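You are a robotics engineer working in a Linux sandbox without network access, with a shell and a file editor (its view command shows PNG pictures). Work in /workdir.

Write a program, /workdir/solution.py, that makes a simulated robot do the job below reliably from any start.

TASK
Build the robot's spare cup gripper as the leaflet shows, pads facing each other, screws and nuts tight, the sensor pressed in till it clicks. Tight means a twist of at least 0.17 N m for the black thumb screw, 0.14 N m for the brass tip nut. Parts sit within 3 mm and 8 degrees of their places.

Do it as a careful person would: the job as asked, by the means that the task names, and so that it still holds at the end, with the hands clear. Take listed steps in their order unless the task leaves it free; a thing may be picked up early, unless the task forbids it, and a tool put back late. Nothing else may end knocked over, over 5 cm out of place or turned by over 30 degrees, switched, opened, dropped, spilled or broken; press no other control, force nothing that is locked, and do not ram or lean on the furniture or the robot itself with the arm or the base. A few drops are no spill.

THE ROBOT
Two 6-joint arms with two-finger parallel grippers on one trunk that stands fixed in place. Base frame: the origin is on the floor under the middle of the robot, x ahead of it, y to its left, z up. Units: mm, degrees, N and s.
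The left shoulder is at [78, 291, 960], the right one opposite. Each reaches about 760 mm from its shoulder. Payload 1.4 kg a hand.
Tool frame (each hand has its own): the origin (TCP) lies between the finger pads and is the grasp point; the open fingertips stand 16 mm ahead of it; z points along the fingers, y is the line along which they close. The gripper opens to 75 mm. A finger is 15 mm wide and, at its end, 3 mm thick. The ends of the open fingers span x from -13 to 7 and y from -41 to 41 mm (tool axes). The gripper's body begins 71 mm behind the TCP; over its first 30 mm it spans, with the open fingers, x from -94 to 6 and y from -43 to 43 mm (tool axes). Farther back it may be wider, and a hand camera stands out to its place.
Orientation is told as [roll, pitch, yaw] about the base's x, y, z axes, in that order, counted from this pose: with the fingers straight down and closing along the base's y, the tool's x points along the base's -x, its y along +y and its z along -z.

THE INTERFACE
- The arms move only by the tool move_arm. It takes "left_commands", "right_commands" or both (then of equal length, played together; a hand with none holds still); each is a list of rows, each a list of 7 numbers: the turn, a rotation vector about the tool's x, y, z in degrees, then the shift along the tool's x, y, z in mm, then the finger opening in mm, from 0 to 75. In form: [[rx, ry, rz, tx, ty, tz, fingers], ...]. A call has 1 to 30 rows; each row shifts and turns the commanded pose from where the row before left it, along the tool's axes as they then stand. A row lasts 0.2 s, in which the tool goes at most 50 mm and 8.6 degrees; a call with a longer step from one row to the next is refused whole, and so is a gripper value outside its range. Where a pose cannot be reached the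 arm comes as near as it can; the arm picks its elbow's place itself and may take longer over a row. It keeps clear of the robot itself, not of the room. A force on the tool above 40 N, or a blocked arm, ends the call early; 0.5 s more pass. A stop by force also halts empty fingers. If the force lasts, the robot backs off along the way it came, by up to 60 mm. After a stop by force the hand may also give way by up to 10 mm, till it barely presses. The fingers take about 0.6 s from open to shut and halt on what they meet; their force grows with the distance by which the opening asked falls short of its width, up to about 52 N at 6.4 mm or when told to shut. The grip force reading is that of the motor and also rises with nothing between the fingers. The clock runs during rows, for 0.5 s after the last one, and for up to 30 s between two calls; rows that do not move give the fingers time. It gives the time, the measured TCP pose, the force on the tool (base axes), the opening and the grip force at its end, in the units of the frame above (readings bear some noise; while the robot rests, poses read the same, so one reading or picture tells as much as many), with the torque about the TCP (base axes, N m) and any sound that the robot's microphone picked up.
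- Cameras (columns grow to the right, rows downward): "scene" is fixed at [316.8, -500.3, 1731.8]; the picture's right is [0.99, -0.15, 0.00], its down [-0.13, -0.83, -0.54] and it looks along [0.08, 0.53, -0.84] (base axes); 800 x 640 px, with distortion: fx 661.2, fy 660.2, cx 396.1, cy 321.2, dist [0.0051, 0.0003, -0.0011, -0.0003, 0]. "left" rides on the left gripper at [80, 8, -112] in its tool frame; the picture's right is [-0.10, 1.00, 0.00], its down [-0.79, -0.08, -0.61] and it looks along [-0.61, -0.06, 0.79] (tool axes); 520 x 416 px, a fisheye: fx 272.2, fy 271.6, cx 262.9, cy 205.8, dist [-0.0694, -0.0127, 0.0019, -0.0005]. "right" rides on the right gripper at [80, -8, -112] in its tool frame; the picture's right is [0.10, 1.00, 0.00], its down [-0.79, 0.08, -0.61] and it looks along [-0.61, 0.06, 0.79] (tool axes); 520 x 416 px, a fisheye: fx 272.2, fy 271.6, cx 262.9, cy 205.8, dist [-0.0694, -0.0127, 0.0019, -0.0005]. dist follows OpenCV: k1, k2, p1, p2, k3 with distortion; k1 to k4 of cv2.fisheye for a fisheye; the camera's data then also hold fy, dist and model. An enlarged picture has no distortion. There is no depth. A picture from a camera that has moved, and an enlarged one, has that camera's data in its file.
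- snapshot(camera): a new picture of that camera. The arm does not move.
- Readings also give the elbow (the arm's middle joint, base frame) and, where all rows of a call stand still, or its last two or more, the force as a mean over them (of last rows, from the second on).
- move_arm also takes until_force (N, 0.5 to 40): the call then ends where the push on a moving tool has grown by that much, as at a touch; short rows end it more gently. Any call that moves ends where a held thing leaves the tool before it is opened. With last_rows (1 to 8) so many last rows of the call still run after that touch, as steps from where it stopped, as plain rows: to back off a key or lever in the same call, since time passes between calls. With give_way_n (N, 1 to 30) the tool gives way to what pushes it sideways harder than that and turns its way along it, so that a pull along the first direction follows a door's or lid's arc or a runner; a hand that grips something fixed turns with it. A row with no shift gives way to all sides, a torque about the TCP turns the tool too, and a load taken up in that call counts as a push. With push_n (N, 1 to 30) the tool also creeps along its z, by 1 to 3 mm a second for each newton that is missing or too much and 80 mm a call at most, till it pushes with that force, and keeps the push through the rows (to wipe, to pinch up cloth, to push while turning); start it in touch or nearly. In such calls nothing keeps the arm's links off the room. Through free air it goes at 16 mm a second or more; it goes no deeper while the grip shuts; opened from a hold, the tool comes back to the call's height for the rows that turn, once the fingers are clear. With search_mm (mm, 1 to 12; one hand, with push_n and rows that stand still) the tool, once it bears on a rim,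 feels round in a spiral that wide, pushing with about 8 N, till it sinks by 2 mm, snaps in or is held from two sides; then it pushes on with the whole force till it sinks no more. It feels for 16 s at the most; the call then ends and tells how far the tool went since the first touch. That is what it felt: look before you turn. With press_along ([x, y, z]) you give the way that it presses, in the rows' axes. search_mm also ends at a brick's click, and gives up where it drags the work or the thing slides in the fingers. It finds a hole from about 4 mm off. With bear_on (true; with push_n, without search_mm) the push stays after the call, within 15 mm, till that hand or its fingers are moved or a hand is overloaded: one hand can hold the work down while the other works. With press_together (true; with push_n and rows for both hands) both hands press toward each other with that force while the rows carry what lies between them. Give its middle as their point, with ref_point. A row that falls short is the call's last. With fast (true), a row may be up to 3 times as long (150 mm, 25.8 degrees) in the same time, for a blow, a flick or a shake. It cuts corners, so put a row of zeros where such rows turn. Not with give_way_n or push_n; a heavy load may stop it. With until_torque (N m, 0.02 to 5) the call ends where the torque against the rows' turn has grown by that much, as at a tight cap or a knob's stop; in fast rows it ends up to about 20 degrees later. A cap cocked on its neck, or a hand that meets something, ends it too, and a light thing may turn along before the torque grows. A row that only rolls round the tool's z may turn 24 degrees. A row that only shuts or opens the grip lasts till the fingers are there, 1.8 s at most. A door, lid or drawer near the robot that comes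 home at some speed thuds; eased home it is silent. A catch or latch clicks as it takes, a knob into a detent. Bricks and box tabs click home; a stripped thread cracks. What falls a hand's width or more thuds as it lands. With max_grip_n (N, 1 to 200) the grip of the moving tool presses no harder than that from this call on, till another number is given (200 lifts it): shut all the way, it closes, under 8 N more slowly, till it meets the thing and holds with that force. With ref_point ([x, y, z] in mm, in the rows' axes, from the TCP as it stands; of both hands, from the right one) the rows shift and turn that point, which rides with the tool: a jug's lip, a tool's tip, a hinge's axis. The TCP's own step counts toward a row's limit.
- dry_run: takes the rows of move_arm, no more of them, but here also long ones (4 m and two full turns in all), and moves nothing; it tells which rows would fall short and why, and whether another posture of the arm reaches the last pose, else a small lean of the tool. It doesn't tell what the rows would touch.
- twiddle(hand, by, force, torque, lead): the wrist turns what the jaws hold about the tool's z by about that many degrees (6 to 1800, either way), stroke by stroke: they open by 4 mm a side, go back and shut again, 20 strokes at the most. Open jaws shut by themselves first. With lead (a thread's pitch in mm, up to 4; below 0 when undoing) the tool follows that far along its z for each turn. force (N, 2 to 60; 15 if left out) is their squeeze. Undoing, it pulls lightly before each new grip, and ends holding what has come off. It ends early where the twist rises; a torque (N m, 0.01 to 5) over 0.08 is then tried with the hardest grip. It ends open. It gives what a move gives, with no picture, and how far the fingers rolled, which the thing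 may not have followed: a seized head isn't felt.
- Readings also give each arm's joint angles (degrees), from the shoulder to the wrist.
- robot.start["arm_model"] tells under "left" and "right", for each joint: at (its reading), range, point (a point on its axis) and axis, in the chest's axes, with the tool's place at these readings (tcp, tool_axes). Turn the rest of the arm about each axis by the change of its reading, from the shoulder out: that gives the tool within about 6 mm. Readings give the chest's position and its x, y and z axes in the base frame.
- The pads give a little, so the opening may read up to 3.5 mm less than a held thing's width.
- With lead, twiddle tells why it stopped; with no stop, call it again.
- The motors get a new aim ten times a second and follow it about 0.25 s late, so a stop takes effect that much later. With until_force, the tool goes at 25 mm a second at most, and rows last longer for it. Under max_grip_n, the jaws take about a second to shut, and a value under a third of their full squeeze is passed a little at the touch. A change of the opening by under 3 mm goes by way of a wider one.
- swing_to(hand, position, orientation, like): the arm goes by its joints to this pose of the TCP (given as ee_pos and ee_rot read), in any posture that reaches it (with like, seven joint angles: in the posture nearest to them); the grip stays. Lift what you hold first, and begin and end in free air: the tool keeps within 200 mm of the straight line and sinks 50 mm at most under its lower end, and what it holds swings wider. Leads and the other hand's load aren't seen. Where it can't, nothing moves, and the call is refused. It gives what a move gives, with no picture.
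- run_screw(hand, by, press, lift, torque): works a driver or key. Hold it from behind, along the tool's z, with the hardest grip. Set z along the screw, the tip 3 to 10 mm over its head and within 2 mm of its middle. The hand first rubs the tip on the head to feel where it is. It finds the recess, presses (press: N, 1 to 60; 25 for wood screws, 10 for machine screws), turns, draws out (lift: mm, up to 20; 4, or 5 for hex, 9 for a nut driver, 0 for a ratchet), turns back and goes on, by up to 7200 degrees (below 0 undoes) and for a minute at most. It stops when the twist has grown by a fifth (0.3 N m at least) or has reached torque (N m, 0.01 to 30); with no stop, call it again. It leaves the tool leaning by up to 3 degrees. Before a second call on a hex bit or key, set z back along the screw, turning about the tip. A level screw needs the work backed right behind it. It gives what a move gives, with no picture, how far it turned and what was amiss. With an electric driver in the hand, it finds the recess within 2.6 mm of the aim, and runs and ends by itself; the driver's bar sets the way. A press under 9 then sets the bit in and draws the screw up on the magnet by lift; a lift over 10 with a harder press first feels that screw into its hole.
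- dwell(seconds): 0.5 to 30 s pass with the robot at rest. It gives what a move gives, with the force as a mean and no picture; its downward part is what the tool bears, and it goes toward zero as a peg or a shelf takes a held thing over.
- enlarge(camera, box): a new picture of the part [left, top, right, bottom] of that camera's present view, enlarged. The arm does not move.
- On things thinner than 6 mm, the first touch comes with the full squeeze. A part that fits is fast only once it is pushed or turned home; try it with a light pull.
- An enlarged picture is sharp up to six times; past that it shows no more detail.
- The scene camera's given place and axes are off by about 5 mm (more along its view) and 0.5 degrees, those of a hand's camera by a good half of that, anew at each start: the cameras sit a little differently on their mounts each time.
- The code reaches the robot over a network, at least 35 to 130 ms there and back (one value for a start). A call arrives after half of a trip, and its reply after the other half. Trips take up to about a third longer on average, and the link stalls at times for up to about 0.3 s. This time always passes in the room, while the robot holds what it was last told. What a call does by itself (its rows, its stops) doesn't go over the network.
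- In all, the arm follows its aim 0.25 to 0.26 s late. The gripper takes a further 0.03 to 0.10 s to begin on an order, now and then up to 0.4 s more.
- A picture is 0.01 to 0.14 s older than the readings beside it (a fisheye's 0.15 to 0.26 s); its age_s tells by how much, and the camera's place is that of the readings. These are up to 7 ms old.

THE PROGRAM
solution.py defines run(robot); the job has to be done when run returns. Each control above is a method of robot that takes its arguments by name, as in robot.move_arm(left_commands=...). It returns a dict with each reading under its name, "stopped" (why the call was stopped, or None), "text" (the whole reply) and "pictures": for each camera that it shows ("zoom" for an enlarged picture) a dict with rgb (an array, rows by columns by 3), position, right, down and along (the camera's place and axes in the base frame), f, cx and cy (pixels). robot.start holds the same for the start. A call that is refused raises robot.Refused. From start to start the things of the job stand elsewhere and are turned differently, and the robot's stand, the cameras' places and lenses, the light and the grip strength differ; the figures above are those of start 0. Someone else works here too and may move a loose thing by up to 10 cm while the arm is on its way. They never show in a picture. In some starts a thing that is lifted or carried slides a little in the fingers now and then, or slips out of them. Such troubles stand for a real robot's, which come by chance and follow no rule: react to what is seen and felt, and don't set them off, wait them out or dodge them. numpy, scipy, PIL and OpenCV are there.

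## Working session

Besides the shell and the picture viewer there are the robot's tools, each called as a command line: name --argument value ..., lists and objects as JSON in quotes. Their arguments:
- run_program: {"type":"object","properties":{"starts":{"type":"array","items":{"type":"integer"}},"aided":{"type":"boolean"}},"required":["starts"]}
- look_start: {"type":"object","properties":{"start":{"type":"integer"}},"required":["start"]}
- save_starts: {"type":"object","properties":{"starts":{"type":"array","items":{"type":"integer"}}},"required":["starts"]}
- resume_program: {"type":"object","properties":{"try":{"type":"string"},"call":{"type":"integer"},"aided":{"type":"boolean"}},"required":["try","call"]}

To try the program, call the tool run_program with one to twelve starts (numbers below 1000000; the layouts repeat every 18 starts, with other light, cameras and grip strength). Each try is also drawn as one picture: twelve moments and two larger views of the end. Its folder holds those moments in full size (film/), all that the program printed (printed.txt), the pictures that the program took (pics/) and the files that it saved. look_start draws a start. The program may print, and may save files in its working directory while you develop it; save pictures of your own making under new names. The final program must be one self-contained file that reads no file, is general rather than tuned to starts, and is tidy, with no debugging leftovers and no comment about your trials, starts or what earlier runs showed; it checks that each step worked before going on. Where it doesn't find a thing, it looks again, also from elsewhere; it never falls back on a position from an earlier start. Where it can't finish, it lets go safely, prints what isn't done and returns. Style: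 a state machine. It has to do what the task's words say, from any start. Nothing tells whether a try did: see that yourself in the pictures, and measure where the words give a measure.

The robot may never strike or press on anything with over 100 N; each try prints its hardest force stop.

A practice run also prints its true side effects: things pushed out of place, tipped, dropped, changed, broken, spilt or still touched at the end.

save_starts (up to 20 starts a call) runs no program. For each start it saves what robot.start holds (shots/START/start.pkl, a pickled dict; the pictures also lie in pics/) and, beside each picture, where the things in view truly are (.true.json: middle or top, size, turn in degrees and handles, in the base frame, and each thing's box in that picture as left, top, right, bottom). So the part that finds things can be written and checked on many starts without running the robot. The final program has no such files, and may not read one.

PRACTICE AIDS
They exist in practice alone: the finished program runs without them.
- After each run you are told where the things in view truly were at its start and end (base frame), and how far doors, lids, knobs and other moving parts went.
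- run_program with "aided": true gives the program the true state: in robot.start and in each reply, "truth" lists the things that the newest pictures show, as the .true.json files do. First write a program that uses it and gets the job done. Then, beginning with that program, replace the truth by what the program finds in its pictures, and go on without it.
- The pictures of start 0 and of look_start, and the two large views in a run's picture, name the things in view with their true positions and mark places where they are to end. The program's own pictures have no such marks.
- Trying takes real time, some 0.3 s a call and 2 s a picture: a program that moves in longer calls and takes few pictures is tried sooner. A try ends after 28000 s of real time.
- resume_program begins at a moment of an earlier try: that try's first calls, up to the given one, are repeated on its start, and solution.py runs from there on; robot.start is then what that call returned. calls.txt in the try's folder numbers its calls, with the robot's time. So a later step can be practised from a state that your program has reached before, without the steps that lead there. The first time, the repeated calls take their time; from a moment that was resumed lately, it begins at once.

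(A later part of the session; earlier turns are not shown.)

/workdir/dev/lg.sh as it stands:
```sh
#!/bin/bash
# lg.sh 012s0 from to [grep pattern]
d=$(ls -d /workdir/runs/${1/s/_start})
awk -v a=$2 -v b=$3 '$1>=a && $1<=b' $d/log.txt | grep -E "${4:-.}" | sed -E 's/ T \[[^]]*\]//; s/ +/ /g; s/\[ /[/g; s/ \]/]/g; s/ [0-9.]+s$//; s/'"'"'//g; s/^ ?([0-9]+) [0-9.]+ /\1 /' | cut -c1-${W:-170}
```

```bash
cd /workdir && W=200 dev/lg.sh 032s136 886 940 "STATE|DIP|align| r " | cut -c1-120 | head -40; awk '$2>=900 && $2<=913 && $1=="m" {printf "%s", $2; for(i=4;i<10;i++) printf " %.2f", $(i+6)-$i; printf "   q"; for(i=4;i<10;i++) printf " %.1f", $i; print ""}' runs/032_start136/q.txt
```

```text
886 r 1 settle<travel [478.8 -94.1 874.2] F [1.5 0.3 0.2] op 22.4 50.0 
889 r 3 settle<bring [480.7 -94.2 863.4] F [0.4 -0.2 0.8] op 22.4 50.1 
890 r 1 settle<bring [481.7 -94.9 863.8] F [-1.5 -0.6 0.] op 22.4 50.0 
891 r 2 settle<bring [481.3 -94.4 863.8] F [-1.5 -0.4 0.] op 22.4 49.5 
892 r 1 settle<bring [481.3 -94.5 863.9] F [0.4 0. -0.2] op 22.4 50.2 
894 align [1.34 -2.93 16.68] [0.11 0.13 -0.38]
895 r 1 settle<bring [481.1 -94.7 863.] F [-1.5 -0.7 0.] op 22.4 50.6 
896 r 1 settle<bring [480.9 -95.2 862.5] F [0.6 0.4 -0.2] op 22.4 50.0 
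897 r 1 settle<bring [480.9 -94.8 862.8] F [0.4 0.3 -0.7] op 22.4 50.3 
898 r 1 settle<bring [479.6 -95.2 861.3] F [1.5 1.2 1.2] op 22.4 49.7 
900 align [0.06 -4.67 14.76] [0.14 0.34 -0.74]
901 r 2 settle<bring [480.2 -94.1 860.5] F [-2.4 -1.4 0.8] op 22.4 50.3 
902 r 2 settle<bring [480.1 -93.8 861.4] F [-0.9 -1.5 -0.2] op 22.4 50.6 
903 r 1 settle<bring [480.2 -93. 861.2] F [-0.8 -0.9 -0.6] op 22.4 50.0 
904 r 1 settle<bring [481.2 -93.5 862.1] F [1.1 1.3 0.2] op 22.4 49.9 
906 align [1.45 -2.53 14.57] [-0.32 -0.07 -0.17]
907 r 1 settle<bring [481.4 -94.1 862.1] F [1.2 0.2 0.3] op 22.4 49.9 
908 r 1 settle<bring [481.2 -94.1 862.1] F [1.7 1.7 -1.6] op 22.4 50.1 
909 r 1 settle<bring [480.9 -94.1 862.4] F [1. 0.9 -0.9] op 22.4 49.7 
910 r 1 settle<bring [480.9 -94.3 862.4] F [0.5 -0.2 -0.9] op 22.4 50.4 
911 r 6 sink<enter [480. -94.3 859.] F [-1. -0.3 10.1] op 22.4 50.5 {until_force: 16} 
913 DIP 0 14 [0.31 -3. 13.5 0.12 0.29 -0.34] [-1. -0.3 10.1]
914 r 1 enter<insert [480.5 -93.6 861.3] F [-1.5 -0.3 -0.5] op 22.4 50.1 
916 align [0.65 -2.92 13.63] [0.02 0.16 -0.22]
917 r 1 settle<bring [481.1 -93.5 863.3] F [-2.2 -0.4 -1.] op 22.4 49.9 
918 r 1 settle<bring [481. -93.6 863.3] F [0.5 0.4 -0.3] op 22.4 50.1 
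919 r 1 settle<bring [481. -93.4 863.4] F [-2. -1.4 -1.3] op 22.4 49.9 
920 r 1 settle<bring [480.8 -94.1 862.6] F [1.6 2.1 -1.1] op 22.4 50.1 
922 align [1.07 -2.4 15.8] [-0.12 0.03 -0.19]
923 r 1 settle<bring [481.3 -94.5 862.3] F [-0.2 -0.9 -1.] op 22.4 50.2 
924 r 1 settle<bring [481.7 -94.8 862.6] F [1.8 0.8 -1.4] op 22.4 50.0 
925 r 1 settle<bring [481.8 -95. 862.4] F [-2.4 0. -1.5] op 22.4 49.8 
926 r 1 settle<bring [481.6 -94.5 862.5] F [-0.3 0.4 -0.8] op 22.4 50.1 
928 align [1.24 -2.45 15.15] [-0.08 0.05 -0.19]
929 r 1 settle<bring [481.1 -94.9 862.] F [2. 0.7 -0.1] op 22.4 50.1 
930 r 1 settle<bring [482. -95.5 863.] F [-0.2 -0.3 -0.3] op 22.4 49.9 
931 r 1 settle<bring [481.8 -94.7 863.] F [0.7 0.1 -0.7] op 22.4 49.5 
932 r 1 settle<bring [481.6 -94.2 862.8] F [-1.4 -1.2 -0.4] op 22.4 50.1 
933 r 6 sink<enter [481.1 -95.7 858.8] F [-3.1 -0.2 9.9] op 22.4 49.8 {until_force: 16} 
935 DIP 1 14 [1.49 -3.82 13.5 -0.16 0.22 -0.52] [-3.1 -0.2 9.9]
901 1.04 -0.47 0.10 -0.17 0.81 -0.23   q 27.1 38.0 81.1 41.8 99.6 26.7
902 0.99 -0.78 0.11 0.12 0.53 -0.17   q 27.2 37.9 81.1 41.8 99.6 26.7
903 0.91 -0.81 0.22 0.06 0.43 -0.09   q 27.3 38.0 81.0 41.8 99.6 26.6
904 1.01 -0.78 0.29 -0.16 0.46 -0.02   q 27.1 37.9 81.0 41.7 99.6 26.6
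907 0.87 -0.89 0.28 0.48 -0.29 0.71   q 27.0 37.9 81.1 41.6 99.6 26.7
908 0.86 -0.84 0.14 0.61 -0.32 0.59   q 27.1 37.8 81.1 41.6 99.6 26.7
909 0.86 -0.82 0.17 0.48 -0.32 0.55   q 27.1 37.8 81.0 41.8 99.5 26.7
910 0.97 -0.79 0.18 0.20 -0.07 0.61   q 26.9 37.8 81.1 41.7 99.3 26.6
911 0.99 -0.05 0.66 -1.28 0.78 0.83   q 26.9 37.9 81.6 41.2 99.1 26.6
```

```bash
cd /workdir; ls; wc -l src/*.py; cat src/m6_arm.py
```

```text
dev
pics
runs
shots
snap
solution.py
src
start0
view
   118 src/m1_geom.py
   136 src/m2_kin.py
   192 src/m3_shapes.py
   325 src/m4_parts.py
   224 src/m5_vision.py
   271 src/m6_arm.py
   314 src/m7_cell.py
   161 src/m8_finder.py
   227 src/m9_plan.py
   323 src/ma_skills.py
   161 src/mb_job.py
  2452 total
from m2_kin import *
from m4_parts import *
from m5_vision import *


# ----------------------------------------------------------------------------
# One arm. Tool poses are true ones unless they are called commands.
# ----------------------------------------------------------------------------

class Setback(Exception):
    """Something did not go as planned; the state machine tries again."""


def camera_of(picture):
    axes = np.transpose([picture["right"], picture["down"], picture["along"]])
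    return pose(picture["position"], Rotation.from_matrix(axes).as_matrix())


def box_round(lens, local, smallest):
    """The part of a camera's whole picture that shows these points of the camera's frame."""
    slopes = local[:, :2] / np.maximum(local[:, 2:], 5.0)
    if lens["model"] == "fisheye":
        radius = np.maximum(norm(slopes), 1e-6)
        angle = np.minimum(np.arctan(radius), 1.05)
        slopes = slopes * (angle * np.polyval(np.r_[lens["dist"][::-1], 1], angle ** 2) / radius)[:, None]
    size = np.array(np.shape(lens["rgb"])[1::-1])
    pixels = np.clip(slopes * lens["f"] + (lens["cx"], lens["cy"]), 0, size)
    half = np.minimum(np.maximum(np.ptp(pixels, axis=0), smallest), size) / 2
    centre = np.clip((pixels.min(0) + pixels.max(0)) / 2, half, size - half)
    return [int(round(value)) for value in np.r_[centre - half, centre + half]]


class Arm:
    WIDEST = 75.0
    FOLDED = np.array([0.0, -18, 116, 72, 90, 0])
    FRICTION = np.array([0.06, 0.26, 0.12, 0.58, 0.52, 0.57])
    LAG = np.array([0, 0, 0, 0.3, 0.3, 0.3])
    STIFFNESS = np.array([3.0, 7, 6, 0.16, 0.15, 0.11])
    ONSET = np.array([0.15, 0.3, 0.3, 0.62, 0.6, 0.62])

    def __init__(self, cell, side):
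        start = cell.robot.start
        self.cell, self.side = cell, side
        self.chain = Chain(start["arm_model"][side], np.array(start["chest position"]))
        self.lens = start["pictures"][side]
        self.read(start)
        self.aim = self.reading
        self.asked = self.WIDEST
        self.mount = inv(self.reading) @ camera_of(self.lens)
        self.calibration = Calibration(self.chain, self.mount)
        self.calibrated = False
        self.trim = np.eye(4)
        self.droop = np.zeros(6)
        self.held, self.grasp = None, None
        self.parked = self.FOLDED + (-45, 0, 0, 0, 0, 0)

    def read(self, reply):
        side = self.side
        axes = Rotation.from_euler("xyz", reply[side + "_ee_rot"], degrees=True).as_matrix() @ FINGERS_DOWN
        self.reading = pose(reply[side + "_ee_pos"], axes)
        self.joints = np.array(reply[side + "_joint angles"], float)[Chain.MOVING]
        finer = self.chain.inverse(self.reading)[0][0]
        if np.abs(finer - self.joints).max() < 1:
            self.joints = finer
        self.force = np.array(reply[side + "_force"], float)
        self.torque = np.array(reply[side + "_wrist_torque"], float)
        self.opening = float(reply[side + "_opening"])

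    def tool_at(self, joints):
        return self.trim @ self.calibration.camera(joints) @ inv(self.mount)

    def tool(self):
        return self.tool_at(self.joints)

    def command_for(self, tool):
        command = tool
        for _ in range(3):
            joints = self.chain.inverse(command)[0][0]
            command = tool @ inv(self.tool_at(joints)) @ self.chain.forward(joints)[0]
        return command

    def joints_for(self, tool):
        """The joint angles that come nearest to this tool pose."""
        joints = self.chain.inverse(self.command_for(tool))[0][0]
        return np.clip(joints, self.chain.limits[:, 0] + 1, self.chain.limits[:, 1] - 1)

    def solids(self, tool, opening=None):
        solids = [(jaws_shape(round(self.opening if opening is None else opening)), tool), (wrist_shape(), tool)]
        return solids + ([(self.held.kind.shape, tool @ self.grasp)] if self.held else [])

    def links(self, joints):
        """A rough shape of the arm from its foot to its wrist."""
        shape, points = Shape("arm"), self.chain.forward(joints)[1]
        points[0, 2] -= 40
        for ends in zip(points[:4], points[1:]):
            shape.hull(np.vstack([end + 36 * grid(*[(-1, 1)] * 3) for end in ends]))
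        return shape

    def jaws(self):
        """The jaws as they hide things; pads that press on a part don't hide its sides."""
        return jaws_shape(round(self.opening + (2.6 if self.held else 0)))

    def blockers(self):
        tool = self.tool()
        return [(self.jaws(), tool, 0.8), (wrist_shape(), tool, -3), (self.links(self.joints), np.eye(4), 0)]

    # Moving

    def play(self, commands, rest=1, **options):
        """Send one row for each command. Returns why the arm stopped early, or None."""
        rows = []
        for command in commands:
            for piece in self.line_to(command, 49.0, sharpest=25.5 if "fast" in options else 8.5):
                change, self.aim = step_of(inv(self.aim) @ piece), piece
                rows.append([*map(float, change[3:]), *map(float, change[:3]), self.asked])
        rows += [[0.0] * 6 + [self.asked]] * rest
        for first in range(0, len(rows), 30):
            reply = self.cell.call("move_arm", **{self.side + "_commands": rows[first:first + 30]}, **options)
            if reply["stopped"] or "out of reach" in reply["text"] or "push_n" in options:
                self.aim = self.reading
                return reply["stopped"]
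        return None

    def line_to(self, command, pace=20.0, start=None, sharpest=7.0):
        start = self.aim if start is None else start
        distance, angle = gap(start, command)
        count = int(np.ceil(max(distance / pace, angle / sharpest, 1e-3)))
        return [blend(start, command, (k + 1) / count) for k in range(count)]

    def slide(self, tool, pace=20.0, **options):
        """Go straight to a tool pose."""
        return self.play(self.line_to(self.command_for(tool), pace), **options)

    def shift(self, by, pace=20.0, **options):
        return self.play(self.line_to(shifted(self.aim, by), pace), **options)

    def lead(self, change):
        """How far past their goal the joints have to be sent for friction to let them move by this much."""
        lead = self.FRICTION * np.sign(change)
        for _ in range(12):
            lead = self.FRICTION * np.tanh((change + lead) / self.ONSET)
        return lead

    def steer(self, tool, pace=15.0, free=True, **options):
        """Go straight to a tool pose, allowing for friction and for the droop that moves in free air have shown."""
        way = self.chain.inverse(self.line_to(self.command_for(tool), pace, self.reading))[0]
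        sent = way + self.lead(way - self.joints) + self.droop
        stopped = self.play([self.chain.forward(joints)[0] for joints in sent], **options)
        if free and not stopped:
            self.droop = np.clip(self.droop + 0.2 * (way[-1] - self.joints), -0.5, 0.5)
        return stopped

    def miss(self, tool, points):
        """How far the worst of these points of the tool lies from where it should; height counts less."""
        return norm((apply(tool, points) - apply(self.tool(), points)) * (1, 1, 0.4)).max()

    def settle(self, tool, within=0.7, tries=4, points=((0, 0, 10),), pace=15.0):
        for _ in range(tries):
            if self.miss(tool, points) < within and gap(self.tool(), tool)[1] < max(within, 0.9):
                break
            self.steer(tool, pace, rest=0)

    def circle(self, tool, centre, by, opening, **options):
        """Set the jaws, then turn from a tool pose about the vertical through a point; the wrist is sent ahead."""
        shares = np.linspace(0, 1, int(abs(by) / 16) + 3)
        shares = 0.7 * shares + 0.3 * (0.5 - 0.5 * np.cos(np.pi * shares))
        way = self.chain.inverse([self.command_for(tool) for tool in orbit(tool, centre, by * shares)])[0]
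        rates = np.gradient(way, axis=0)[1:]
        sent = way[1:] + self.lead(rates) + self.droop
        sent[:-1] += rates[:-1] * self.LAG
        self.asked = float(opening)
        return self.play([self.aim] + [self.chain.forward(joints)[0] for joints in sent], fast=True, **options)

    def press(self, joints, force):
        """Send the soft joints as far past these angles as it takes to push down with this force."""
        tool, points, axes = self.chain.forward(joints)
        moments = (axes * np.cross(apply(tool, (0, 0, 10)) - points, -UP * force)).sum(1) / 1000
        return self.play(self.line_to(self.chain.forward(joints + self.droop + moments / self.STIFFNESS)[0], 3.0))

    def relax(self):
        """Stop pushing on whatever the hand is caught in."""
        self.play([self.chain.forward(self.joints + self.droop)[0]], rest=0)

    def rise(self, height, pace=6.0):
        self.steer(shifted(self.tool(), UP * height), pace, free=False)

    def set_jaws(self, opening, **options):
        self.asked = float(np.clip(opening, 0, self.WIDEST))
        self.play([], rest=2, **options)

    def route(self, goal, height, opening):
        """Joint angles on a way up to this height, across and down to the goal, and the room that it lacks."""
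        ladders = []
        for joints in (self.joints, goal):
            tool = self.tool_at(joints)
            rises = np.arange(height - tool[2, 3], 0, -35.0)[::-1]
            ladders.append([joints] + [self.joints_for(shifted(tool, UP * rise)) for rise in rises])
        up, down = ladders
        count = int(np.ceil(np.abs((down[-1] - up[-1]) / (3, 4, 4, 8, 8, 12)).max() + 1e-3))
        way = up[:-1] + list(np.linspace(up[-1], down[-1], count + 1)) + down[-2::-1]
        tools = [self.tool_at(joints) for joints in way]
        rooms = np.array([self.cell.room(self.solids(tool, opening), 25, self.held) for tool in tools])
        spots = np.array([tool[:3, 3] for tool in tools])
        wanted = np.minimum(22, np.minimum(*(min(rooms[k], 8) - 2 + 0.5 * norm((spots - spots[k])[:, :2]) for k in (0, -1))))
        return way, max(0.0, (wanted - rooms).max())

    def swing(self, goal, opening=None):
        """Go to these joint angles, over whatever stands in the way."""
        self.cell.make_way(self)
        self.asked = self.asked if opening is None else float(min(opening, self.WIDEST))
        widest = self.opening if self.held else max(self.opening, self.asked)
        lowest = min(self.tool()[2, 3], self.tool_at(goal)[2, 3])
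        if norm((self.tool() - self.tool_at(goal))[:2, 3]) > 60:
            hanging = self.tool()[2, 3] - min(apply(frame, shape.corners())[:, 2].min() for shape, frame in self.solids(self.tool()))
            lowest = max(lowest, TABLE + RACK.height + 12 + hanging)
        best = None
        for height in np.r_[lowest, np.arange(lowest + 25, TABLE + 330, 30)]:
            way, lack = self.route(goal, height, widest)
            if best is None or lack < best[1] - 1:
                best = way, lack
            if lack < 1:
                break
        commands = [self.aim]
        for joints in best[0][1:]:
            commands += self.line_to(self.chain.forward(joints)[0], 8.0, commands[-1])
        stopped = self.play(thinned(commands, 32 if self.held else 44), rest=2)
        if gap(self.aim, self.reading)[0] > 12:
            self.aim = self.reading
        if stopped:
            raise Setback("the %s arm was stopped on its way: %s" % (self.side, stopped))

    def travel(self, tool, opening=None, within=2.0):
        if gap(self.tool(), tool)[0] > 80:
            self.trim = np.eye(4)
        self.swing(self.joints_for(tool), opening)
        if within:
            self.settle(tool, within, 2)

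    # Looking

    def view(self, points, margin=8.0):
        """An enlarged picture of these points and so much round them."""
        camera = self.tool() @ self.mount
        local = apply(inv(camera), points)
        local = np.vstack([local + corner for corner in grid((-margin, margin), (-margin, margin), (0,))])
        reply = self.cell.call("enlarge", camera=self.side, box=box_round(self.lens, local, 87))
        return View(reply["pictures"]["zoom"], camera, [(self.jaws(), inv(self.mount), 0.8)])

    def viewpoints(self, target, distances, slants):
        """Tool poses within reach, and their joint angles, from which the camera sees a point past the fingers."""
        heading = np.degrees(np.arctan2(*(target - self.chain.base)[1::-1]))
        lean, swing, roll, distance, slant = grid(np.arange(-30, 76, 15), span(40, 20), span(100, 25), distances, slants).T
        tools = (flat(yaw=heading) @ turns(np.outer(lean, (0, -1, 0))) @ turns(np.outer(swing, (1, 0, 0)))
                 @ turns(np.outer(roll, UP)) @ pose(axes=FINGERS_DOWN))
        seen = self.mount[:3, 3] + distance[:, None] * turns(np.outer(slant, (0, -1, 0)))[:, :3, 2]
        tools[:, :3, 3] = target - np.einsum("nij,nj->ni", tools[:, :3, :3], seen)
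        joints, spare = self.chain.inverse(tools)
        usable = (spare > 7) & (joints[:, 2] > 42)
        return tools[usable], joints[usable]


def thinned(commands, pace):
    """Rows as long as allowed along a finely stepped way, with a gentle start and end."""
    kept, last = [], commands[0]
    left = np.r_[np.cumsum([gap(a, b)[0] for a, b in zip(commands, commands[1:])][::-1])[::-1], 0]
    for k in range(1, len(commands) - 1):
        distance, angle = gap(last, commands[k + 1])
        if angle > 8.4 or distance > min(pace, 16 + 0.5 * min(left[k], left[0] - left[k])):
            last = commands[k]
            kept.append(last)
    return kept + commands[-1:]
```

```bash
cd /workdir; cat src/ma_skills.py
```

```text
from m9_plan import *
def log(*a): pass


# ----------------------------------------------------------------------------
# Carrying out one move
# ----------------------------------------------------------------------------

class Handling:
    def __init__(self, cell, move):
        self.cell, self.move = cell, move
        self.arm, self.part, self.kind, self.hold, self.seat = move.arm, move.part, move.part.kind, move.hold, move.seat
        self.group = [(self.kind.shape, np.eye(4))]

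    # Picking up

    def grip_pose(self, rise=0.0):
        """The tool's pose for the planned hold, on the part as it was last seen."""
        seen = self.kind.nearest(self.part.frame, self.move.start)
        axes = flat(yaw=yaw_of(seen @ inv(self.move.start))) @ self.move.start @ self.hold.tool
        return pose((seen @ self.hold.tool)[:3, 3] + UP * rise, axes[:3, :3])

    def headroom(self, tool):
        """How far the tool has to rise till its fingertips are over the part."""
        return self.part.corners()[:, 2].max() - apply(tool, jaws_shape(self.hold.width).corners())[:, 2].min()

    def recognise(self):
        """Look anew at whatever lies where the part is thought to be. Returns what is amiss, or None."""
        cell, part = self.cell, self.part
        view = self.arm.view(part.corners(), 60 if self.kind is DOWEL else 30)
        if self.kind is not DOWEL or tilt_of(part.frame) > 45:
            cell.parts.remove(part)
            around = part.centre() + grid((-45, 45), (-45, 45), (0,))
            kinds = [kind for kind in KINDS if kind is self.kind or kind is not DOWEL and (cell.loose(kind) or cell.lacking(kind))]
            seen = Scan(cell, view, part.centre()).parts(kinds, np.vstack([around, part.corners()]))
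            for other in sorted(seen, key=lambda other: norm(other.centre() - part.centre()))[:1]:
                if norm(other.centre() - part.centre()) > 15:
                    break
                if other.kind is not self.kind or gap(self.kind.nearest(other.frame, part.frame), part.frame)[1] > 10:
                    return "the %s lies otherwise than was thought" % other.kind.name
                cell.parts.remove(other)
                part.frame = other.frame
            cell.parts.append(part)
        if not self.refit(view, 12 if self.kind is DOWEL else 8):
            cell.parts.remove(part)
            return "the %s is not where it was seen" % self.kind.name
        return None

    def refit(self, view, reach):
        part, group = self.part, list(self.group)
        blockers = self.cell.blockers(part)
        if self.cell.level_at(part.centre(), DOWEL) > TABLE:
            group.append((BOARD.shape, inv(part.frame) @ self.cell.fixtures["board"][1]))
            blockers = [blocker for blocker in blockers if blocker[0] is not BOARD.shape]
        slack = slack_about(part.frame, pose(part.centre()), (reach, reach, 1.0 if reach > 5 else 0.2, 0.5, 0.5, 3))
        found = search([view], group, [part.frame], reach, slack, blockers)
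        if found.score > 0.4:
            part.frame = found.frame
            if len(group) > 1:
                self.cell.fixtures["board"] = BOARD.shape, found.frame @ group[1][1]
        return found.score > 0.4

    def holding(self):
        width, leeway = self.hold.width, 4 * self.hold.rough
        return max(1.2, width - 5 - 2 * leeway) < self.arm.opening < width + 2 + leeway

    def pick(self):
        arm, part = self.arm, self.part
        lift = self.headroom(self.grip_pose()) + 16
        arm.travel(self.grip_pose(lift), self.hold.width + 2 * Planner.SIDE_ROOM)
        if amiss := self.recognise():
            raise Setback(amiss)
        arm.settle(self.grip_pose(lift - 10), 1.5)
        arm.settle(self.grip_pose(4), 1.0)
        self.refit(arm.view(part.corners(), 25 if self.kind is DOWEL else 8), 4)
        arm.settle(self.grip_pose())
        astray = step_of(inv(arm.tool()) @ self.kind.nearest(part.frame, self.move.start) @ self.hold.tool)
        log('astray', astray)
        arm.set_jaws(0, max_grip_n=200)
        if not self.holding():
            arm.set_jaws(self.hold.width + 2 * Planner.SIDE_ROOM)
            arm.shift(UP * lift)
            raise Setback("the jaws did not close on the %s" % self.kind.name)
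        arm.held, arm.grasp = part, step(astray * (1, 0, 1, 0, 1, 0)) @ inv(self.hold.tool)
        part.outlook = 0.0
        arm.rise(30, 4.0)
        self.check_held()

    def check_held(self):
        if not self.holding():
            raise Setback("the %s slipped out of the jaws" % self.kind.name)

    # Looking at the held part

    def held_frame(self):
        return self.arm.tool() @ self.arm.grasp

    def sight_held(self, views, reach):
        """Find the part between the jaws, in which it may have slid or swung."""
        arm, tool = self.arm, self.arm.tool()
        pivot = tool @ flat(z=10)
        blockers = self.cell.blockers(self.part)
        slack = slack_about(self.held_frame(), pivot, (reach / 3, 0.4, reach / 3, 0.7, reach / 2, 1.5))
        found = fit(views, self.group, self.held_frame(), slack, blockers, (8, 4))
        if found.score < 0.45 and found.count > 25:
            frames = [pivot @ spin(y=pitch) @ inv(pivot) @ self.held_frame() for pitch in span(30, 6)]
            slack = slack_about(self.held_frame(), pivot, (4, 0.6, 4, 1, 6, 2))
            rival = search(views, self.group, frames, 8, slack, blockers, level=False, keep=3)
            if rival.score > found.score + 0.12 and rival.count > 0.6 * found.count:
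                found = rival
        if found.score > 0.33:
            log('grasp change', step_of(inv(pivot) @ found.frame @ inv(self.held_frame()) @ pivot))
            arm.grasp = inv(tool) @ found.frame
        return found.score > 0.33

    def sight(self, reach=2.0):
        """Measure anew where the hand, the held part and its seat are."""
        self.check_held()
        views = self.cell.sight_seat(self.arm, self.seat, apply(self.held_frame(), self.kind.shape.corners()), reach)
        return self.sight_held(views, reach)

    # Putting in

    def goal(self):
        return self.kind.nearest(self.seat.frame(self.cell.housing), self.move.end)

    def foot(self):
        """The end of the part that goes in first, in its own frame."""
        return UP * self.kind.height * (self.move.end[2, 2] < 0)

    def offset(self):
        return apply(self.held_frame(), self.foot()) - apply(self.goal(), self.foot())

    def tool_for(self, height, aside=(0.0, 0.0)):
        return shifted(self.goal(), (*aside, height)) @ inv(self.arm.grasp)

    def bring(self, height, within, aside=(0.0, 0.0)):
        corners = self.kind.shape.corners()
        leading = corners[np.abs(corners[:, 2] - self.foot()[2]) < 1]
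        self.arm.settle(self.tool_for(height, aside), within, 4, apply(self.arm.grasp, leading), 4.0)

    def sink(self, height, pace=1.5, aside=(0.0, 0.0)):
        self.arm.steer(self.tool_for(height, aside), pace, free=False, until_force=16)
        self.check_held()

    def enter(self, entry):
        """Get past one opening or pin: hover over it, dip, and look whether the part went in."""
        self.bring(entry + 3, 1.0)
        for attempt in range(12):
            aside = min(0.2 * max(attempt - 1, 0), 1.4) * turn(UP * 137 * attempt)[:2, 0]
            for _ in range(3):
                self.sight()
                log('align', self.offset(), turn_of((self.held_frame() @ inv(self.goal()))[:3, :3]))
                close = norm(self.offset()[:2] - aside) < 1.2
                self.bring(entry + 1.8, 0.7, aside)
                if close:
                    break
            self.sink(entry - 5, aside=aside)
            self.sight()
            log('DIP', attempt, entry, step_of(inv(self.goal()) @ self.held_frame()), self.arm.force)
            if self.offset()[2] < entry - (3.2 if self.seat.fastened else 1.6) and norm(self.offset()[:2]) < 6:
                return
            self.arm.steer(self.tool_for(entry + 2), free=False, rest=0)
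        raise Setback("the %s does not go in" % self.kind.name)

    def insert(self):
        arm, bottom = self.arm, release_height(self.kind)
        arm.travel(self.tool_for(self.seat.entries[0] + 14))
        self.sight(5.0)
        self.cell.heard = ""
        for entry in self.seat.entries:
            self.enter(entry)
        self.sink(bottom - (0 if bottom else 1.0) if self.seat.fastened else self.seat.entries[-1] - 7, 3.0)
        log('SUNK', self.offset(), arm.force)
        if self.kind is RACK or self.seat.base:
            self.centre_rack()

    def centre_rack(self):
        """A rack slides easily; bring it back to its place by the part that the hand holds."""
        arm, along = self.arm, self.cell.housing[:3, 0]
        for _ in range(5):
            arm.relax()
            self.sight()
            astray = (apply(self.held_frame(), self.foot()) - self.seat.home(self.cell.housing)[:3, 3]) @ along
            log('centre', astray)
            if abs(astray) < 0.9:
                break
            arm.steer(shifted(arm.tool(), UP * 0.4 - along * (astray + np.sign(astray) * 0.5)), 2.0, free=False)

    def click_in(self):
        """Press harder step by step till the catch is heard. Jaws that may bear on the cover take hold higher up."""
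        arm = self.arm
        for _ in range(3):
            joints = arm.joints
            for force in (0, 10, 17, 24):
                if force:
                    arm.press(joints, force)
                if "snap" in self.cell.heard or "click" in self.cell.heard:
                    return
            arm.relax()
            frame = self.held_frame()
            arm.set_jaws(self.hold.width + Planner.SIDE_ROOM)
            arm.rise(3.0)
            arm.set_jaws(0)
            arm.grasp = inv(arm.tool()) @ frame
            self.sight()
        raise Setback("the %s does not click" % self.kind.name)

    def release(self):
        arm = self.arm
        arm.relax()
        self.part.frame, arm.held = self.held_frame(), None
        arm.set_jaws(self.hold.width + Planner.SIDE_ROOM)
        arm.rise(self.headroom(arm.tool()) + 12)

    def give_up_part(self):
        """The part has fallen: it has to be found anew."""
        self.cell.parts.remove(self.part)
        self.arm.held = None
        self.arm.set_jaws(self.hold.width + Planner.SIDE_ROOM)

    def put_back(self):
        if self.seat and norm(self.offset()[:2]) < 15:
            self.arm.relax()
            self.arm.rise(max(self.seat.entries[0] + 12 - self.offset()[2], 1), 3.0)
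        self.set_down(self.move.start)

    def set_down(self, end):
        """Lay the part down, to be taken up again in another way."""
        arm = self.arm
        arm.travel(shifted(end, UP * 25) @ inv(arm.grasp))
        self.check_held()
        if not self.hold.rough:
            self.sight_held([arm.view(apply(self.held_frame(), self.kind.shape.corners()))], 4.0)
        arm.settle(shifted(end, UP * 7) @ inv(arm.grasp), 1.5)
        arm.shift(UP * -14, 1.0, until_force=4)
        self.release()
        self.part.frame = shifted(end, (self.part.frame - end)[:3, 3] * (1, 1, 0))
        self.recognise()


class Winding:
    """Turns a screw or nut down, stroke by stroke, till the jaws slip on it: their squeeze sets the twist."""

    PITCH = 1.0
    TIGHT = 0.2

    def __init__(self, cell, seat, arm, hold, tool, stroke):
        self.cell, self.seat, self.arm, self.hold, self.first, self.stroke = cell, seat, arm, hold, tool, stroke
        self.height = (seat.part.frame - seat.frame(cell.housing))[2, 3]
        self.wide = hold.width + 9
        self.readings = []

    def axis(self):
        return self.seat.home(self.cell.housing)[:3, 3]

    def tool(self, angle, rise=0.0):
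        tool = self.seat.home(self.cell.housing) @ self.first
        return orbit(shifted(tool, UP * (self.height + rise)), self.axis(), [angle])[0]

    def sight(self):
        part = self.seat.part
        views = self.cell.sight_seat(self.arm, self.seat, part.corners(), 5.0)
        found = search_along(views, [(part.kind.shape, np.eye(4))], self.seat.frame(self.cell.housing),
                             np.outer(np.arange(-1, 12, 0.25), np.eye(6)[2]), (0.5, 0.5, 2, 1, 1, 1), self.cell.blockers(part))
        log('HEIGHT', self.height, step_of(inv(self.seat.frame(self.cell.housing)) @ found.frame), found.score)
        if found.score > 0.35:
            part.frame = found.frame
            self.height = max(0.0, (found.frame[:3, 3] - self.axis())[2])
        return found.score > 0.35

    def approach(self):
        arm = self.arm
        arm.travel(self.tool(0, 22), self.wide)
        self.sight()
        arm.settle(self.tool(0, 9), 1.0)
        arm.settle(self.tool(0), 1.0)

    def stroke_on(self, angle, squeeze):
        """Take hold so far before the end of the stroke and turn to its end. Returns the torque that is read there."""
        arm, start = self.arm, angle - self.stroke
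        if self.readings:
            arm.circle(self.tool(-self.stroke), self.axis(), angle, self.wide, max_grip_n=200)
            arm.settle(self.tool(start), 2.0, 2)
        arm.circle(self.tool(start, -0.6), self.axis(), -angle, 0, max_grip_n=squeeze)
        log('WIND', angle, squeeze, round(self.height, 1), arm.torque, arm.force, arm.opening)
        if abs(arm.opening + 1.5 - self.hold.width) > 3:
            raise Setback("the jaws lost the %s" % self.seat.kind.name)
        self.height = max(0.0, self.height - self.PITCH * angle / 360)
        return arm.torque[2]

    def twist(self, reading):
        return reading - np.median(self.readings)

    def run_down(self):
        """Long strokes with a light squeeze, till the jaws begin to slip or the thread should be used up."""
        for _ in range(int(max(self.height / self.PITCH, 0.6) * 360 / self.stroke) + 1):
            self.readings.append(self.stroke_on(self.stroke, 14))
            if self.twist(self.readings[-1]) > 0.06:
                break

    def pull_tight(self):
        """Short strokes with a squeeze that grows till the twist is enough twice over. Returns False if it turns freely."""
        squeeze, enough = 30, 0
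        for _ in range(7):
            twist = self.twist(self.stroke_on(min(35, self.stroke), squeeze))
            enough = enough + 1 if twist > self.TIGHT else 0
            if twist < 0.08 or enough == 2:
                break
            squeeze += 0 if enough else 5
        return enough == 2

    def wind(self):
        for _ in range(8):
            self.run_down()
            if self.pull_tight():
                return True
        return False

    def withdraw(self):
        self.arm.relax()
        self.arm.set_jaws(self.wide, max_grip_n=200)
        self.arm.rise(22)
```

```bash
cd /workdir; cat src/mb_job.py; cat src/m2_kin.py
```

```text
from ma_skills import *


# ----------------------------------------------------------------------------
# The job as a state machine: each state returns the next one
# ----------------------------------------------------------------------------

class Job:
    def __init__(self, robot):
        self.cell = Cell(robot)
        self.steps = leaflet_steps()
        self.handling = self.winding = None
        self.setbacks = 0

    def run(self, state=None):
        state = state or self.locate
        while state:
            try:
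                state = self.enter(state)
            except (Setback, self.cell.robot.Refused) as trouble:
                print("Setback:", trouble)
                log("SETBACK", trouble)
                self.setbacks += 1
                state = self.recover if self.setbacks < 7 else None

    def enter(self, state):
        return state()

    def locate(self):
        """Find the housing and the leaflet, moving the arms out of the scene camera's way as needed."""
        cell = self.cell
        for heading in (-45, -100, -15):
            for arm in cell.arms:
                arm.parked[0] = heading
                cell.park(arm)
            if cell.find_housing():
                break
        else:
            raise Setback("the housing is not to be seen")
        for arm in cell.arms:
            arm.parked = cell.parking(arm)
            cell.park(arm)
        cell.find_leaflet()
        return self.take_stock

    def take_stock(self):
        cell = self.cell
        wanted = lambda: [kind for kind in KINDS if cell.lacking(kind) > 0]
        for arm in cell.arms:
            cell.park(arm)
        if "board" not in cell.fixtures:
            survey(cell, cell.scene_view, cell.area(-560, 560), [BOARD, COVER])
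        kinds = wanted()
        for x in (-380, 0, 380):
            survey(cell, cell.scene_view, cell.area(x - 200, x + 200), kinds)
        cell.prune()
        for x, y in [(x, y) for x in (0, -200, 200, -400, 400) for y in (-90, 90)]:
            if not wanted():
                break
            spot = apply(cell.housing, (x, y, -HOUSING_HEIGHT))
            arm = cell.look_down_on(spot)
            if arm:
                survey(cell, arm.view, spot + grid((-130, 130), (-130, 130), (0,)), wanted())
                cell.prune()
        log('stock', [(p.kind.name, p.frame[:2, 3].round(), int(tilt_of(p.frame)), round(p.score, 2)) for p in cell.loose()])
        return self.choose

    def choose(self):
        cell = self.cell
        if any(seat.part and not seat.fastened for step in self.steps for seat in step):
            return self.tighten
        open_steps = [free for step in self.steps if (free := [seat for seat in step if not seat.part])]
        if not open_steps:
            return self.finish
        if not self.handling:
            foresee(cell, open_steps)
        seats = open_steps[0]
        if not cell.loose(seats[0].kind):
            raise Setback("no %s is in sight" % seats[0].kind.name)
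        move = plan_ahead(cell, open_steps[1:]) or plan(cell, seats)
        if move is None:
            raise Setback("no arm can bring the %s to its seat" % seats[0].kind.name)
        log('PLAN', move.part.kind.name, move.arm.side, 'cost %.1f' % move.cost, 'lean', [round(np.sign(-(f @ move.hold.tool)[2, 0]) * (180 - tilt_of(f @ move.hold.tool))) for f in (move.start, move.end)], 'seat' if move.seat else 'rough' if move.hold.rough else 'relay')
        if not move.arm.calibrated:
            cell.calibrate(move.arm)
        self.handling = Handling(cell, move)
        return self.pick

    def pick(self):
        self.handling.pick()
        return self.insert if self.handling.seat else self.relay

    def relay(self):
        self.handling.set_down(self.handling.move.end)
        return self.choose

    def insert(self):
        self.handling.insert()
        return self.click if self.handling.kind is SENSOR else self.let_go

    def click(self):
        self.handling.click_in()
        self.handling.seat.fastened = True
        return self.let_go

    def tighten(self):
        seat = next(seat for step in self.steps for seat in step if seat.part and not seat.fastened)
        strokes = plan_strokes(self.cell, seat)
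        if strokes is None:
            raise Setback("no arm can turn the %s" % seat.kind.name)
        log('STROKES', strokes[0].side, 180 - tilt_of(strokes[2]), strokes[3])
        winding = self.winding = Winding(self.cell, seat, *strokes)
        if not winding.arm.calibrated:
            self.cell.calibrate(winding.arm)
        winding.approach()
        tight = winding.wind()
        winding.withdraw()
        self.winding = None
        winding.sight()
        if not tight or winding.height > 1.5:
            raise Setback("the %s is not tight" % seat.kind.name)
        seat.fastened = True
        return self.choose

    def let_go(self):
        handling = self.handling
        handling.release()
        part, seat = handling.part, handling.seat
        height = 0 if seat.fastened else (part.frame - seat.frame(self.cell.housing))[2, 3]
        part.seat, seat.part, part.frame = seat, part, shifted(seat.frame(self.cell.housing), UP * height)
        self.setbacks = 0
        if not seat.fastened:
            return self.tighten
        views = self.cell.sight_seat(handling.arm, seat, part.corners())
        found = fit(views, handling.group, part.frame, np.array([2, 2, 2, 2, 2, 4.0]), self.cell.blockers(part))
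        log('SEATED', part.kind.name, round(found.score, 2), step_of(inv(seat.home(self.cell.housing)) @ found.frame))
        return self.choose

    def recover(self):
        """Free the hand, whatever went wrong, and see what lies where now."""
        handling, winding, self.winding = self.handling, self.winding, None
        if winding:
            winding.withdraw()
        if handling and handling.arm.held:
            if handling.holding():
                return self.put_back
            handling.give_up_part()
        self.cell.prune()
        return self.take_stock if any(self.cell.lacking(kind) > 0 for kind in KINDS) else self.choose

    def put_back(self):
        self.handling.put_back()
        return self.choose

    def finish(self):
        for arm in self.cell.arms:
            self.cell.park(arm)


def run(robot):
    Job(robot).run()
from m1_geom import *


# ----------------------------------------------------------------------------
# Kinematics of one arm
# ----------------------------------------------------------------------------

class Chain:
    """Forward and inverse kinematics, from the arm model that the robot reports."""

    MOVING = [0, 1, 3, 4, 5, 6]
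    SQUARE = np.array([0.0, 0, 90, 90, 90, 0])

    def __init__(self, model, chest):
        self.limits = np.array(model["range"])[self.MOVING]
        self.zero = np.array(model["at"])[self.MOVING]
        self.points = np.array(model["point"])[self.MOVING] + chest
        self.axes = unit(np.array(model["axis"])[self.MOVING])
        self.tool = pose(np.add(model["tcp"], chest),
                         Rotation.from_matrix(np.transpose(model["tool_axes"])).as_matrix())
        self.tool, self.points, self.axes = self.forward(self.SQUARE)
        self.zero = self.SQUARE
        self.base = np.r_[self.points[0, :2], self.points[1, 2]]
        self.signs = np.sign([self.axes[0, 2], self.axes[4, 0], self.axes[5, 2]])
        wrist = np.r_[self.points[5, :2], self.points[4, 2]]
        forearm = self.points[3] - self.points[2]
        self.wrist_in_tool = apply(inv(self.tool), wrist)
        self.shoulder_out = self.points[1, 0] - self.points[0, 0]
        self.upper_length = norm(self.points[2] - self.points[1])
        self.fore_length = norm(forearm)
        self.fore_rise = np.arctan2(forearm[2], forearm[0])
        self.wrist_length = self.points[3, 2] - wrist[2]

    def forward(self, joints):
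        """The tool's pose, and a point on and the direction of each joint's axis."""
        carried, points, axes = np.eye(4), [], []
        for point, axis, angle in zip(self.points, self.axes, joints - self.zero):
            points.append(apply(carried, point))
            axes.append(carried[:3, :3] @ axis)
            rotation = turn(axis * angle)
            carried = carried @ pose(point - rotation @ point, rotation)
        return carried @ self.tool, np.array(points), np.array(axes)

    def inverse(self, tools):
        """Joint angles for many tool poses, and the degrees that each has to spare (below 0: out of reach)."""
        tools = np.asarray(tools).reshape(-1, 4, 4)
        wrist = tools[:, :3, :3] @ self.wrist_in_tool + tools[:, :3, 3] - self.base
        heading = np.arctan2(wrist[:, 1], wrist[:, 0])
        out = np.stack([np.cos(heading), np.sin(heading), 0 * heading], 1)
        side = np.stack([-out[:, 1], out[:, 0], 0 * heading], 1)
        along = tools[:, :3, 2]
        lean = np.arctan2((along * out).sum(1), -along[:, 2])
        swing = np.arcsin(np.clip((along * side).sum(1), -1, 1))
        cross_axis = out * np.cos(lean)[:, None] + UP * np.sin(lean)[:, None]
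        roll = np.arctan2(-(cross_axis * tools[:, :3, 1]).sum(1), -(cross_axis * tools[:, :3, 0]).sum(1))
        far = norm(wrist[:, :2]) - self.shoulder_out - self.wrist_length * np.sin(lean)
        high = wrist[:, 2] + self.wrist_length * np.cos(lean)
        upper, fore = self.upper_length, self.fore_length
        cosine = (far ** 2 + high ** 2 - upper ** 2 - fore ** 2) / (2 * upper * fore)
        bend = np.arccos(np.clip(cosine, -1, 1))
        shoulder = np.arctan2(far, high) - np.arctan2(fore * np.sin(bend), upper + fore * np.cos(bend))
        elbow = bend + self.fore_rise
        joints = np.degrees(np.stack([heading * self.signs[0], shoulder, elbow, np.pi - lean - shoulder - elbow,
                                      np.pi / 2 + swing * self.signs[1], roll * self.signs[2]], 1))
        spare = np.minimum(joints - self.limits[:, 0], self.limits[:, 1] - joints).min(1)
        stretch = (upper + fore - np.hypot(far, high)) * 0.6
        return joints, np.minimum(np.minimum(spare, stretch), (norm(wrist[:, :2]) - 110) * 0.5)


class Calibration:
    """Learns where the hand camera truly is at given joint readings, from sightings of the housing.

    Unknowns: a small misplacement before and after each joint, and each joint's offset, sag and gain.
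    """

    MASSES = np.array([1.3, 1.0, 0.45, 0.4, 0.6])
    MIDDLE = np.array([0.0, 30, 80, 50, 90, 0])
    PLAY = np.array([0.17, 0.06, 0.06, 0.12, 0.15, 0.15])
    SPREAD = np.r_[[12, 12, 6, 0.8, 0.8, 1.0], np.tile([0.8, 0.8, 0.8, 0.35, 0.35, 0.35], 5),
                   [3, 3, 3, 0.5, 0.5, 0.5], [1.5, 1.5, 1.5, 3, 3, 3], [0.01, 0.1, 0.2, 0.5, 0.5, 0.5], [0.2] * 6]

    def __init__(self, chain, mount):
        self.chain, self.mount = chain, mount
        self.errors = np.zeros(len(self.SPREAD))
        self.doubt = np.diag(self.SPREAD ** 2)
        self.sightings = []

    def loads(self, joints):
        tool, points, axes = self.chain.forward(joints)
        centres = np.vstack([(points[1:4] + points[2:5]) / 2, points[5], apply(tool, (-44, 0, -90))])
        levers = centres[None] - points[:, None]
        moments = (axes[:, None, 1] * levers[..., 0] - axes[:, None, 0] * levers[..., 1]) * self.MASSES * 9.81e-3
        return np.triu(moments, -1).sum(1)

    def camera(self, joints, with_jacobian=False):
        chain, loads, travel = self.chain, self.loads(joints), (joints - self.MIDDLE) / 60
        links, (offset, sag, gain) = self.errors[:42].reshape(7, 6), self.errors[42:].reshape(3, 6)
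        angles = joints - chain.zero + offset + sag * loads + gain * travel
        end = chain.tool @ self.mount
        legs = np.diff(np.vstack([np.zeros(3), chain.points, end[:3, 3]]), axis=0)
        frames, carried = [], np.eye(4)
        for k in range(7):
            carried = carried @ pose(legs[k] + links[k, :3], turn(links[k, 3:]))
            frames.append(carried)
            carried = carried @ pose(axes=turn(chain.axes[k] * angles[k]) if k < 6 else end[:3, :3])
        if not with_jacobian:
            return carried
        blocks = [carry_step(inv(carried) @ frame) for frame in frames]
        turns = np.stack([block[:, 3:] @ axis for block, axis in zip(blocks, chain.axes)], 1)
        return carried, np.hstack(blocks + [turns, turns * loads, turns * travel])

    def uncertainty(self, joints):
        """The covariance of a step of the predicted camera."""
        jacobian = self.camera(joints, True)[1]
        play = jacobian[:, 42:48] * self.PLAY
        return jacobian @ self.doubt @ jacobian.T + play @ play.T

    def learn(self, joints, camera, covariance):
        self.sightings = [old for old in self.sightings if np.abs(old["joints"] - joints).max() > 6]
        self.sightings.append({"joints": joints, "camera": camera, "covariance": covariance})
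        young = len(self.sightings) < 25
        for _ in range(3 if young else 1):
            for sighting in self.sightings if young else self.sightings[-1:]:
                predicted, jacobian = self.camera(sighting["joints"], True)
                play = jacobian[:, 42:48] * self.PLAY
                sighting.update(jacobian=jacobian, weight=np.linalg.inv(sighting["covariance"] + play @ play.T),
                                target=step_of(inv(predicted) @ sighting["camera"]) + jacobian @ self.errors)
            jacobians, weights, targets = (np.array([sighting[key] for sighting in self.sightings])
                                           for key in ("jacobian", "weight", "target"))
            trust = np.ones(len(targets))
            for _ in range(4):
                weighted = (weights @ jacobians * trust[:, None, None]).reshape(-1, len(self.errors))
                self.doubt = np.linalg.inv(weighted.T @ jacobians.reshape(weighted.shape) + np.diag(self.SPREAD ** -2.0))
                self.errors = self.doubt @ weighted.T @ targets.ravel()
                misses = targets - jacobians @ self.errors
                trust = 1 / (1 + np.einsum("ni,nij,nj->n", misses, weights, misses) / 25)
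```

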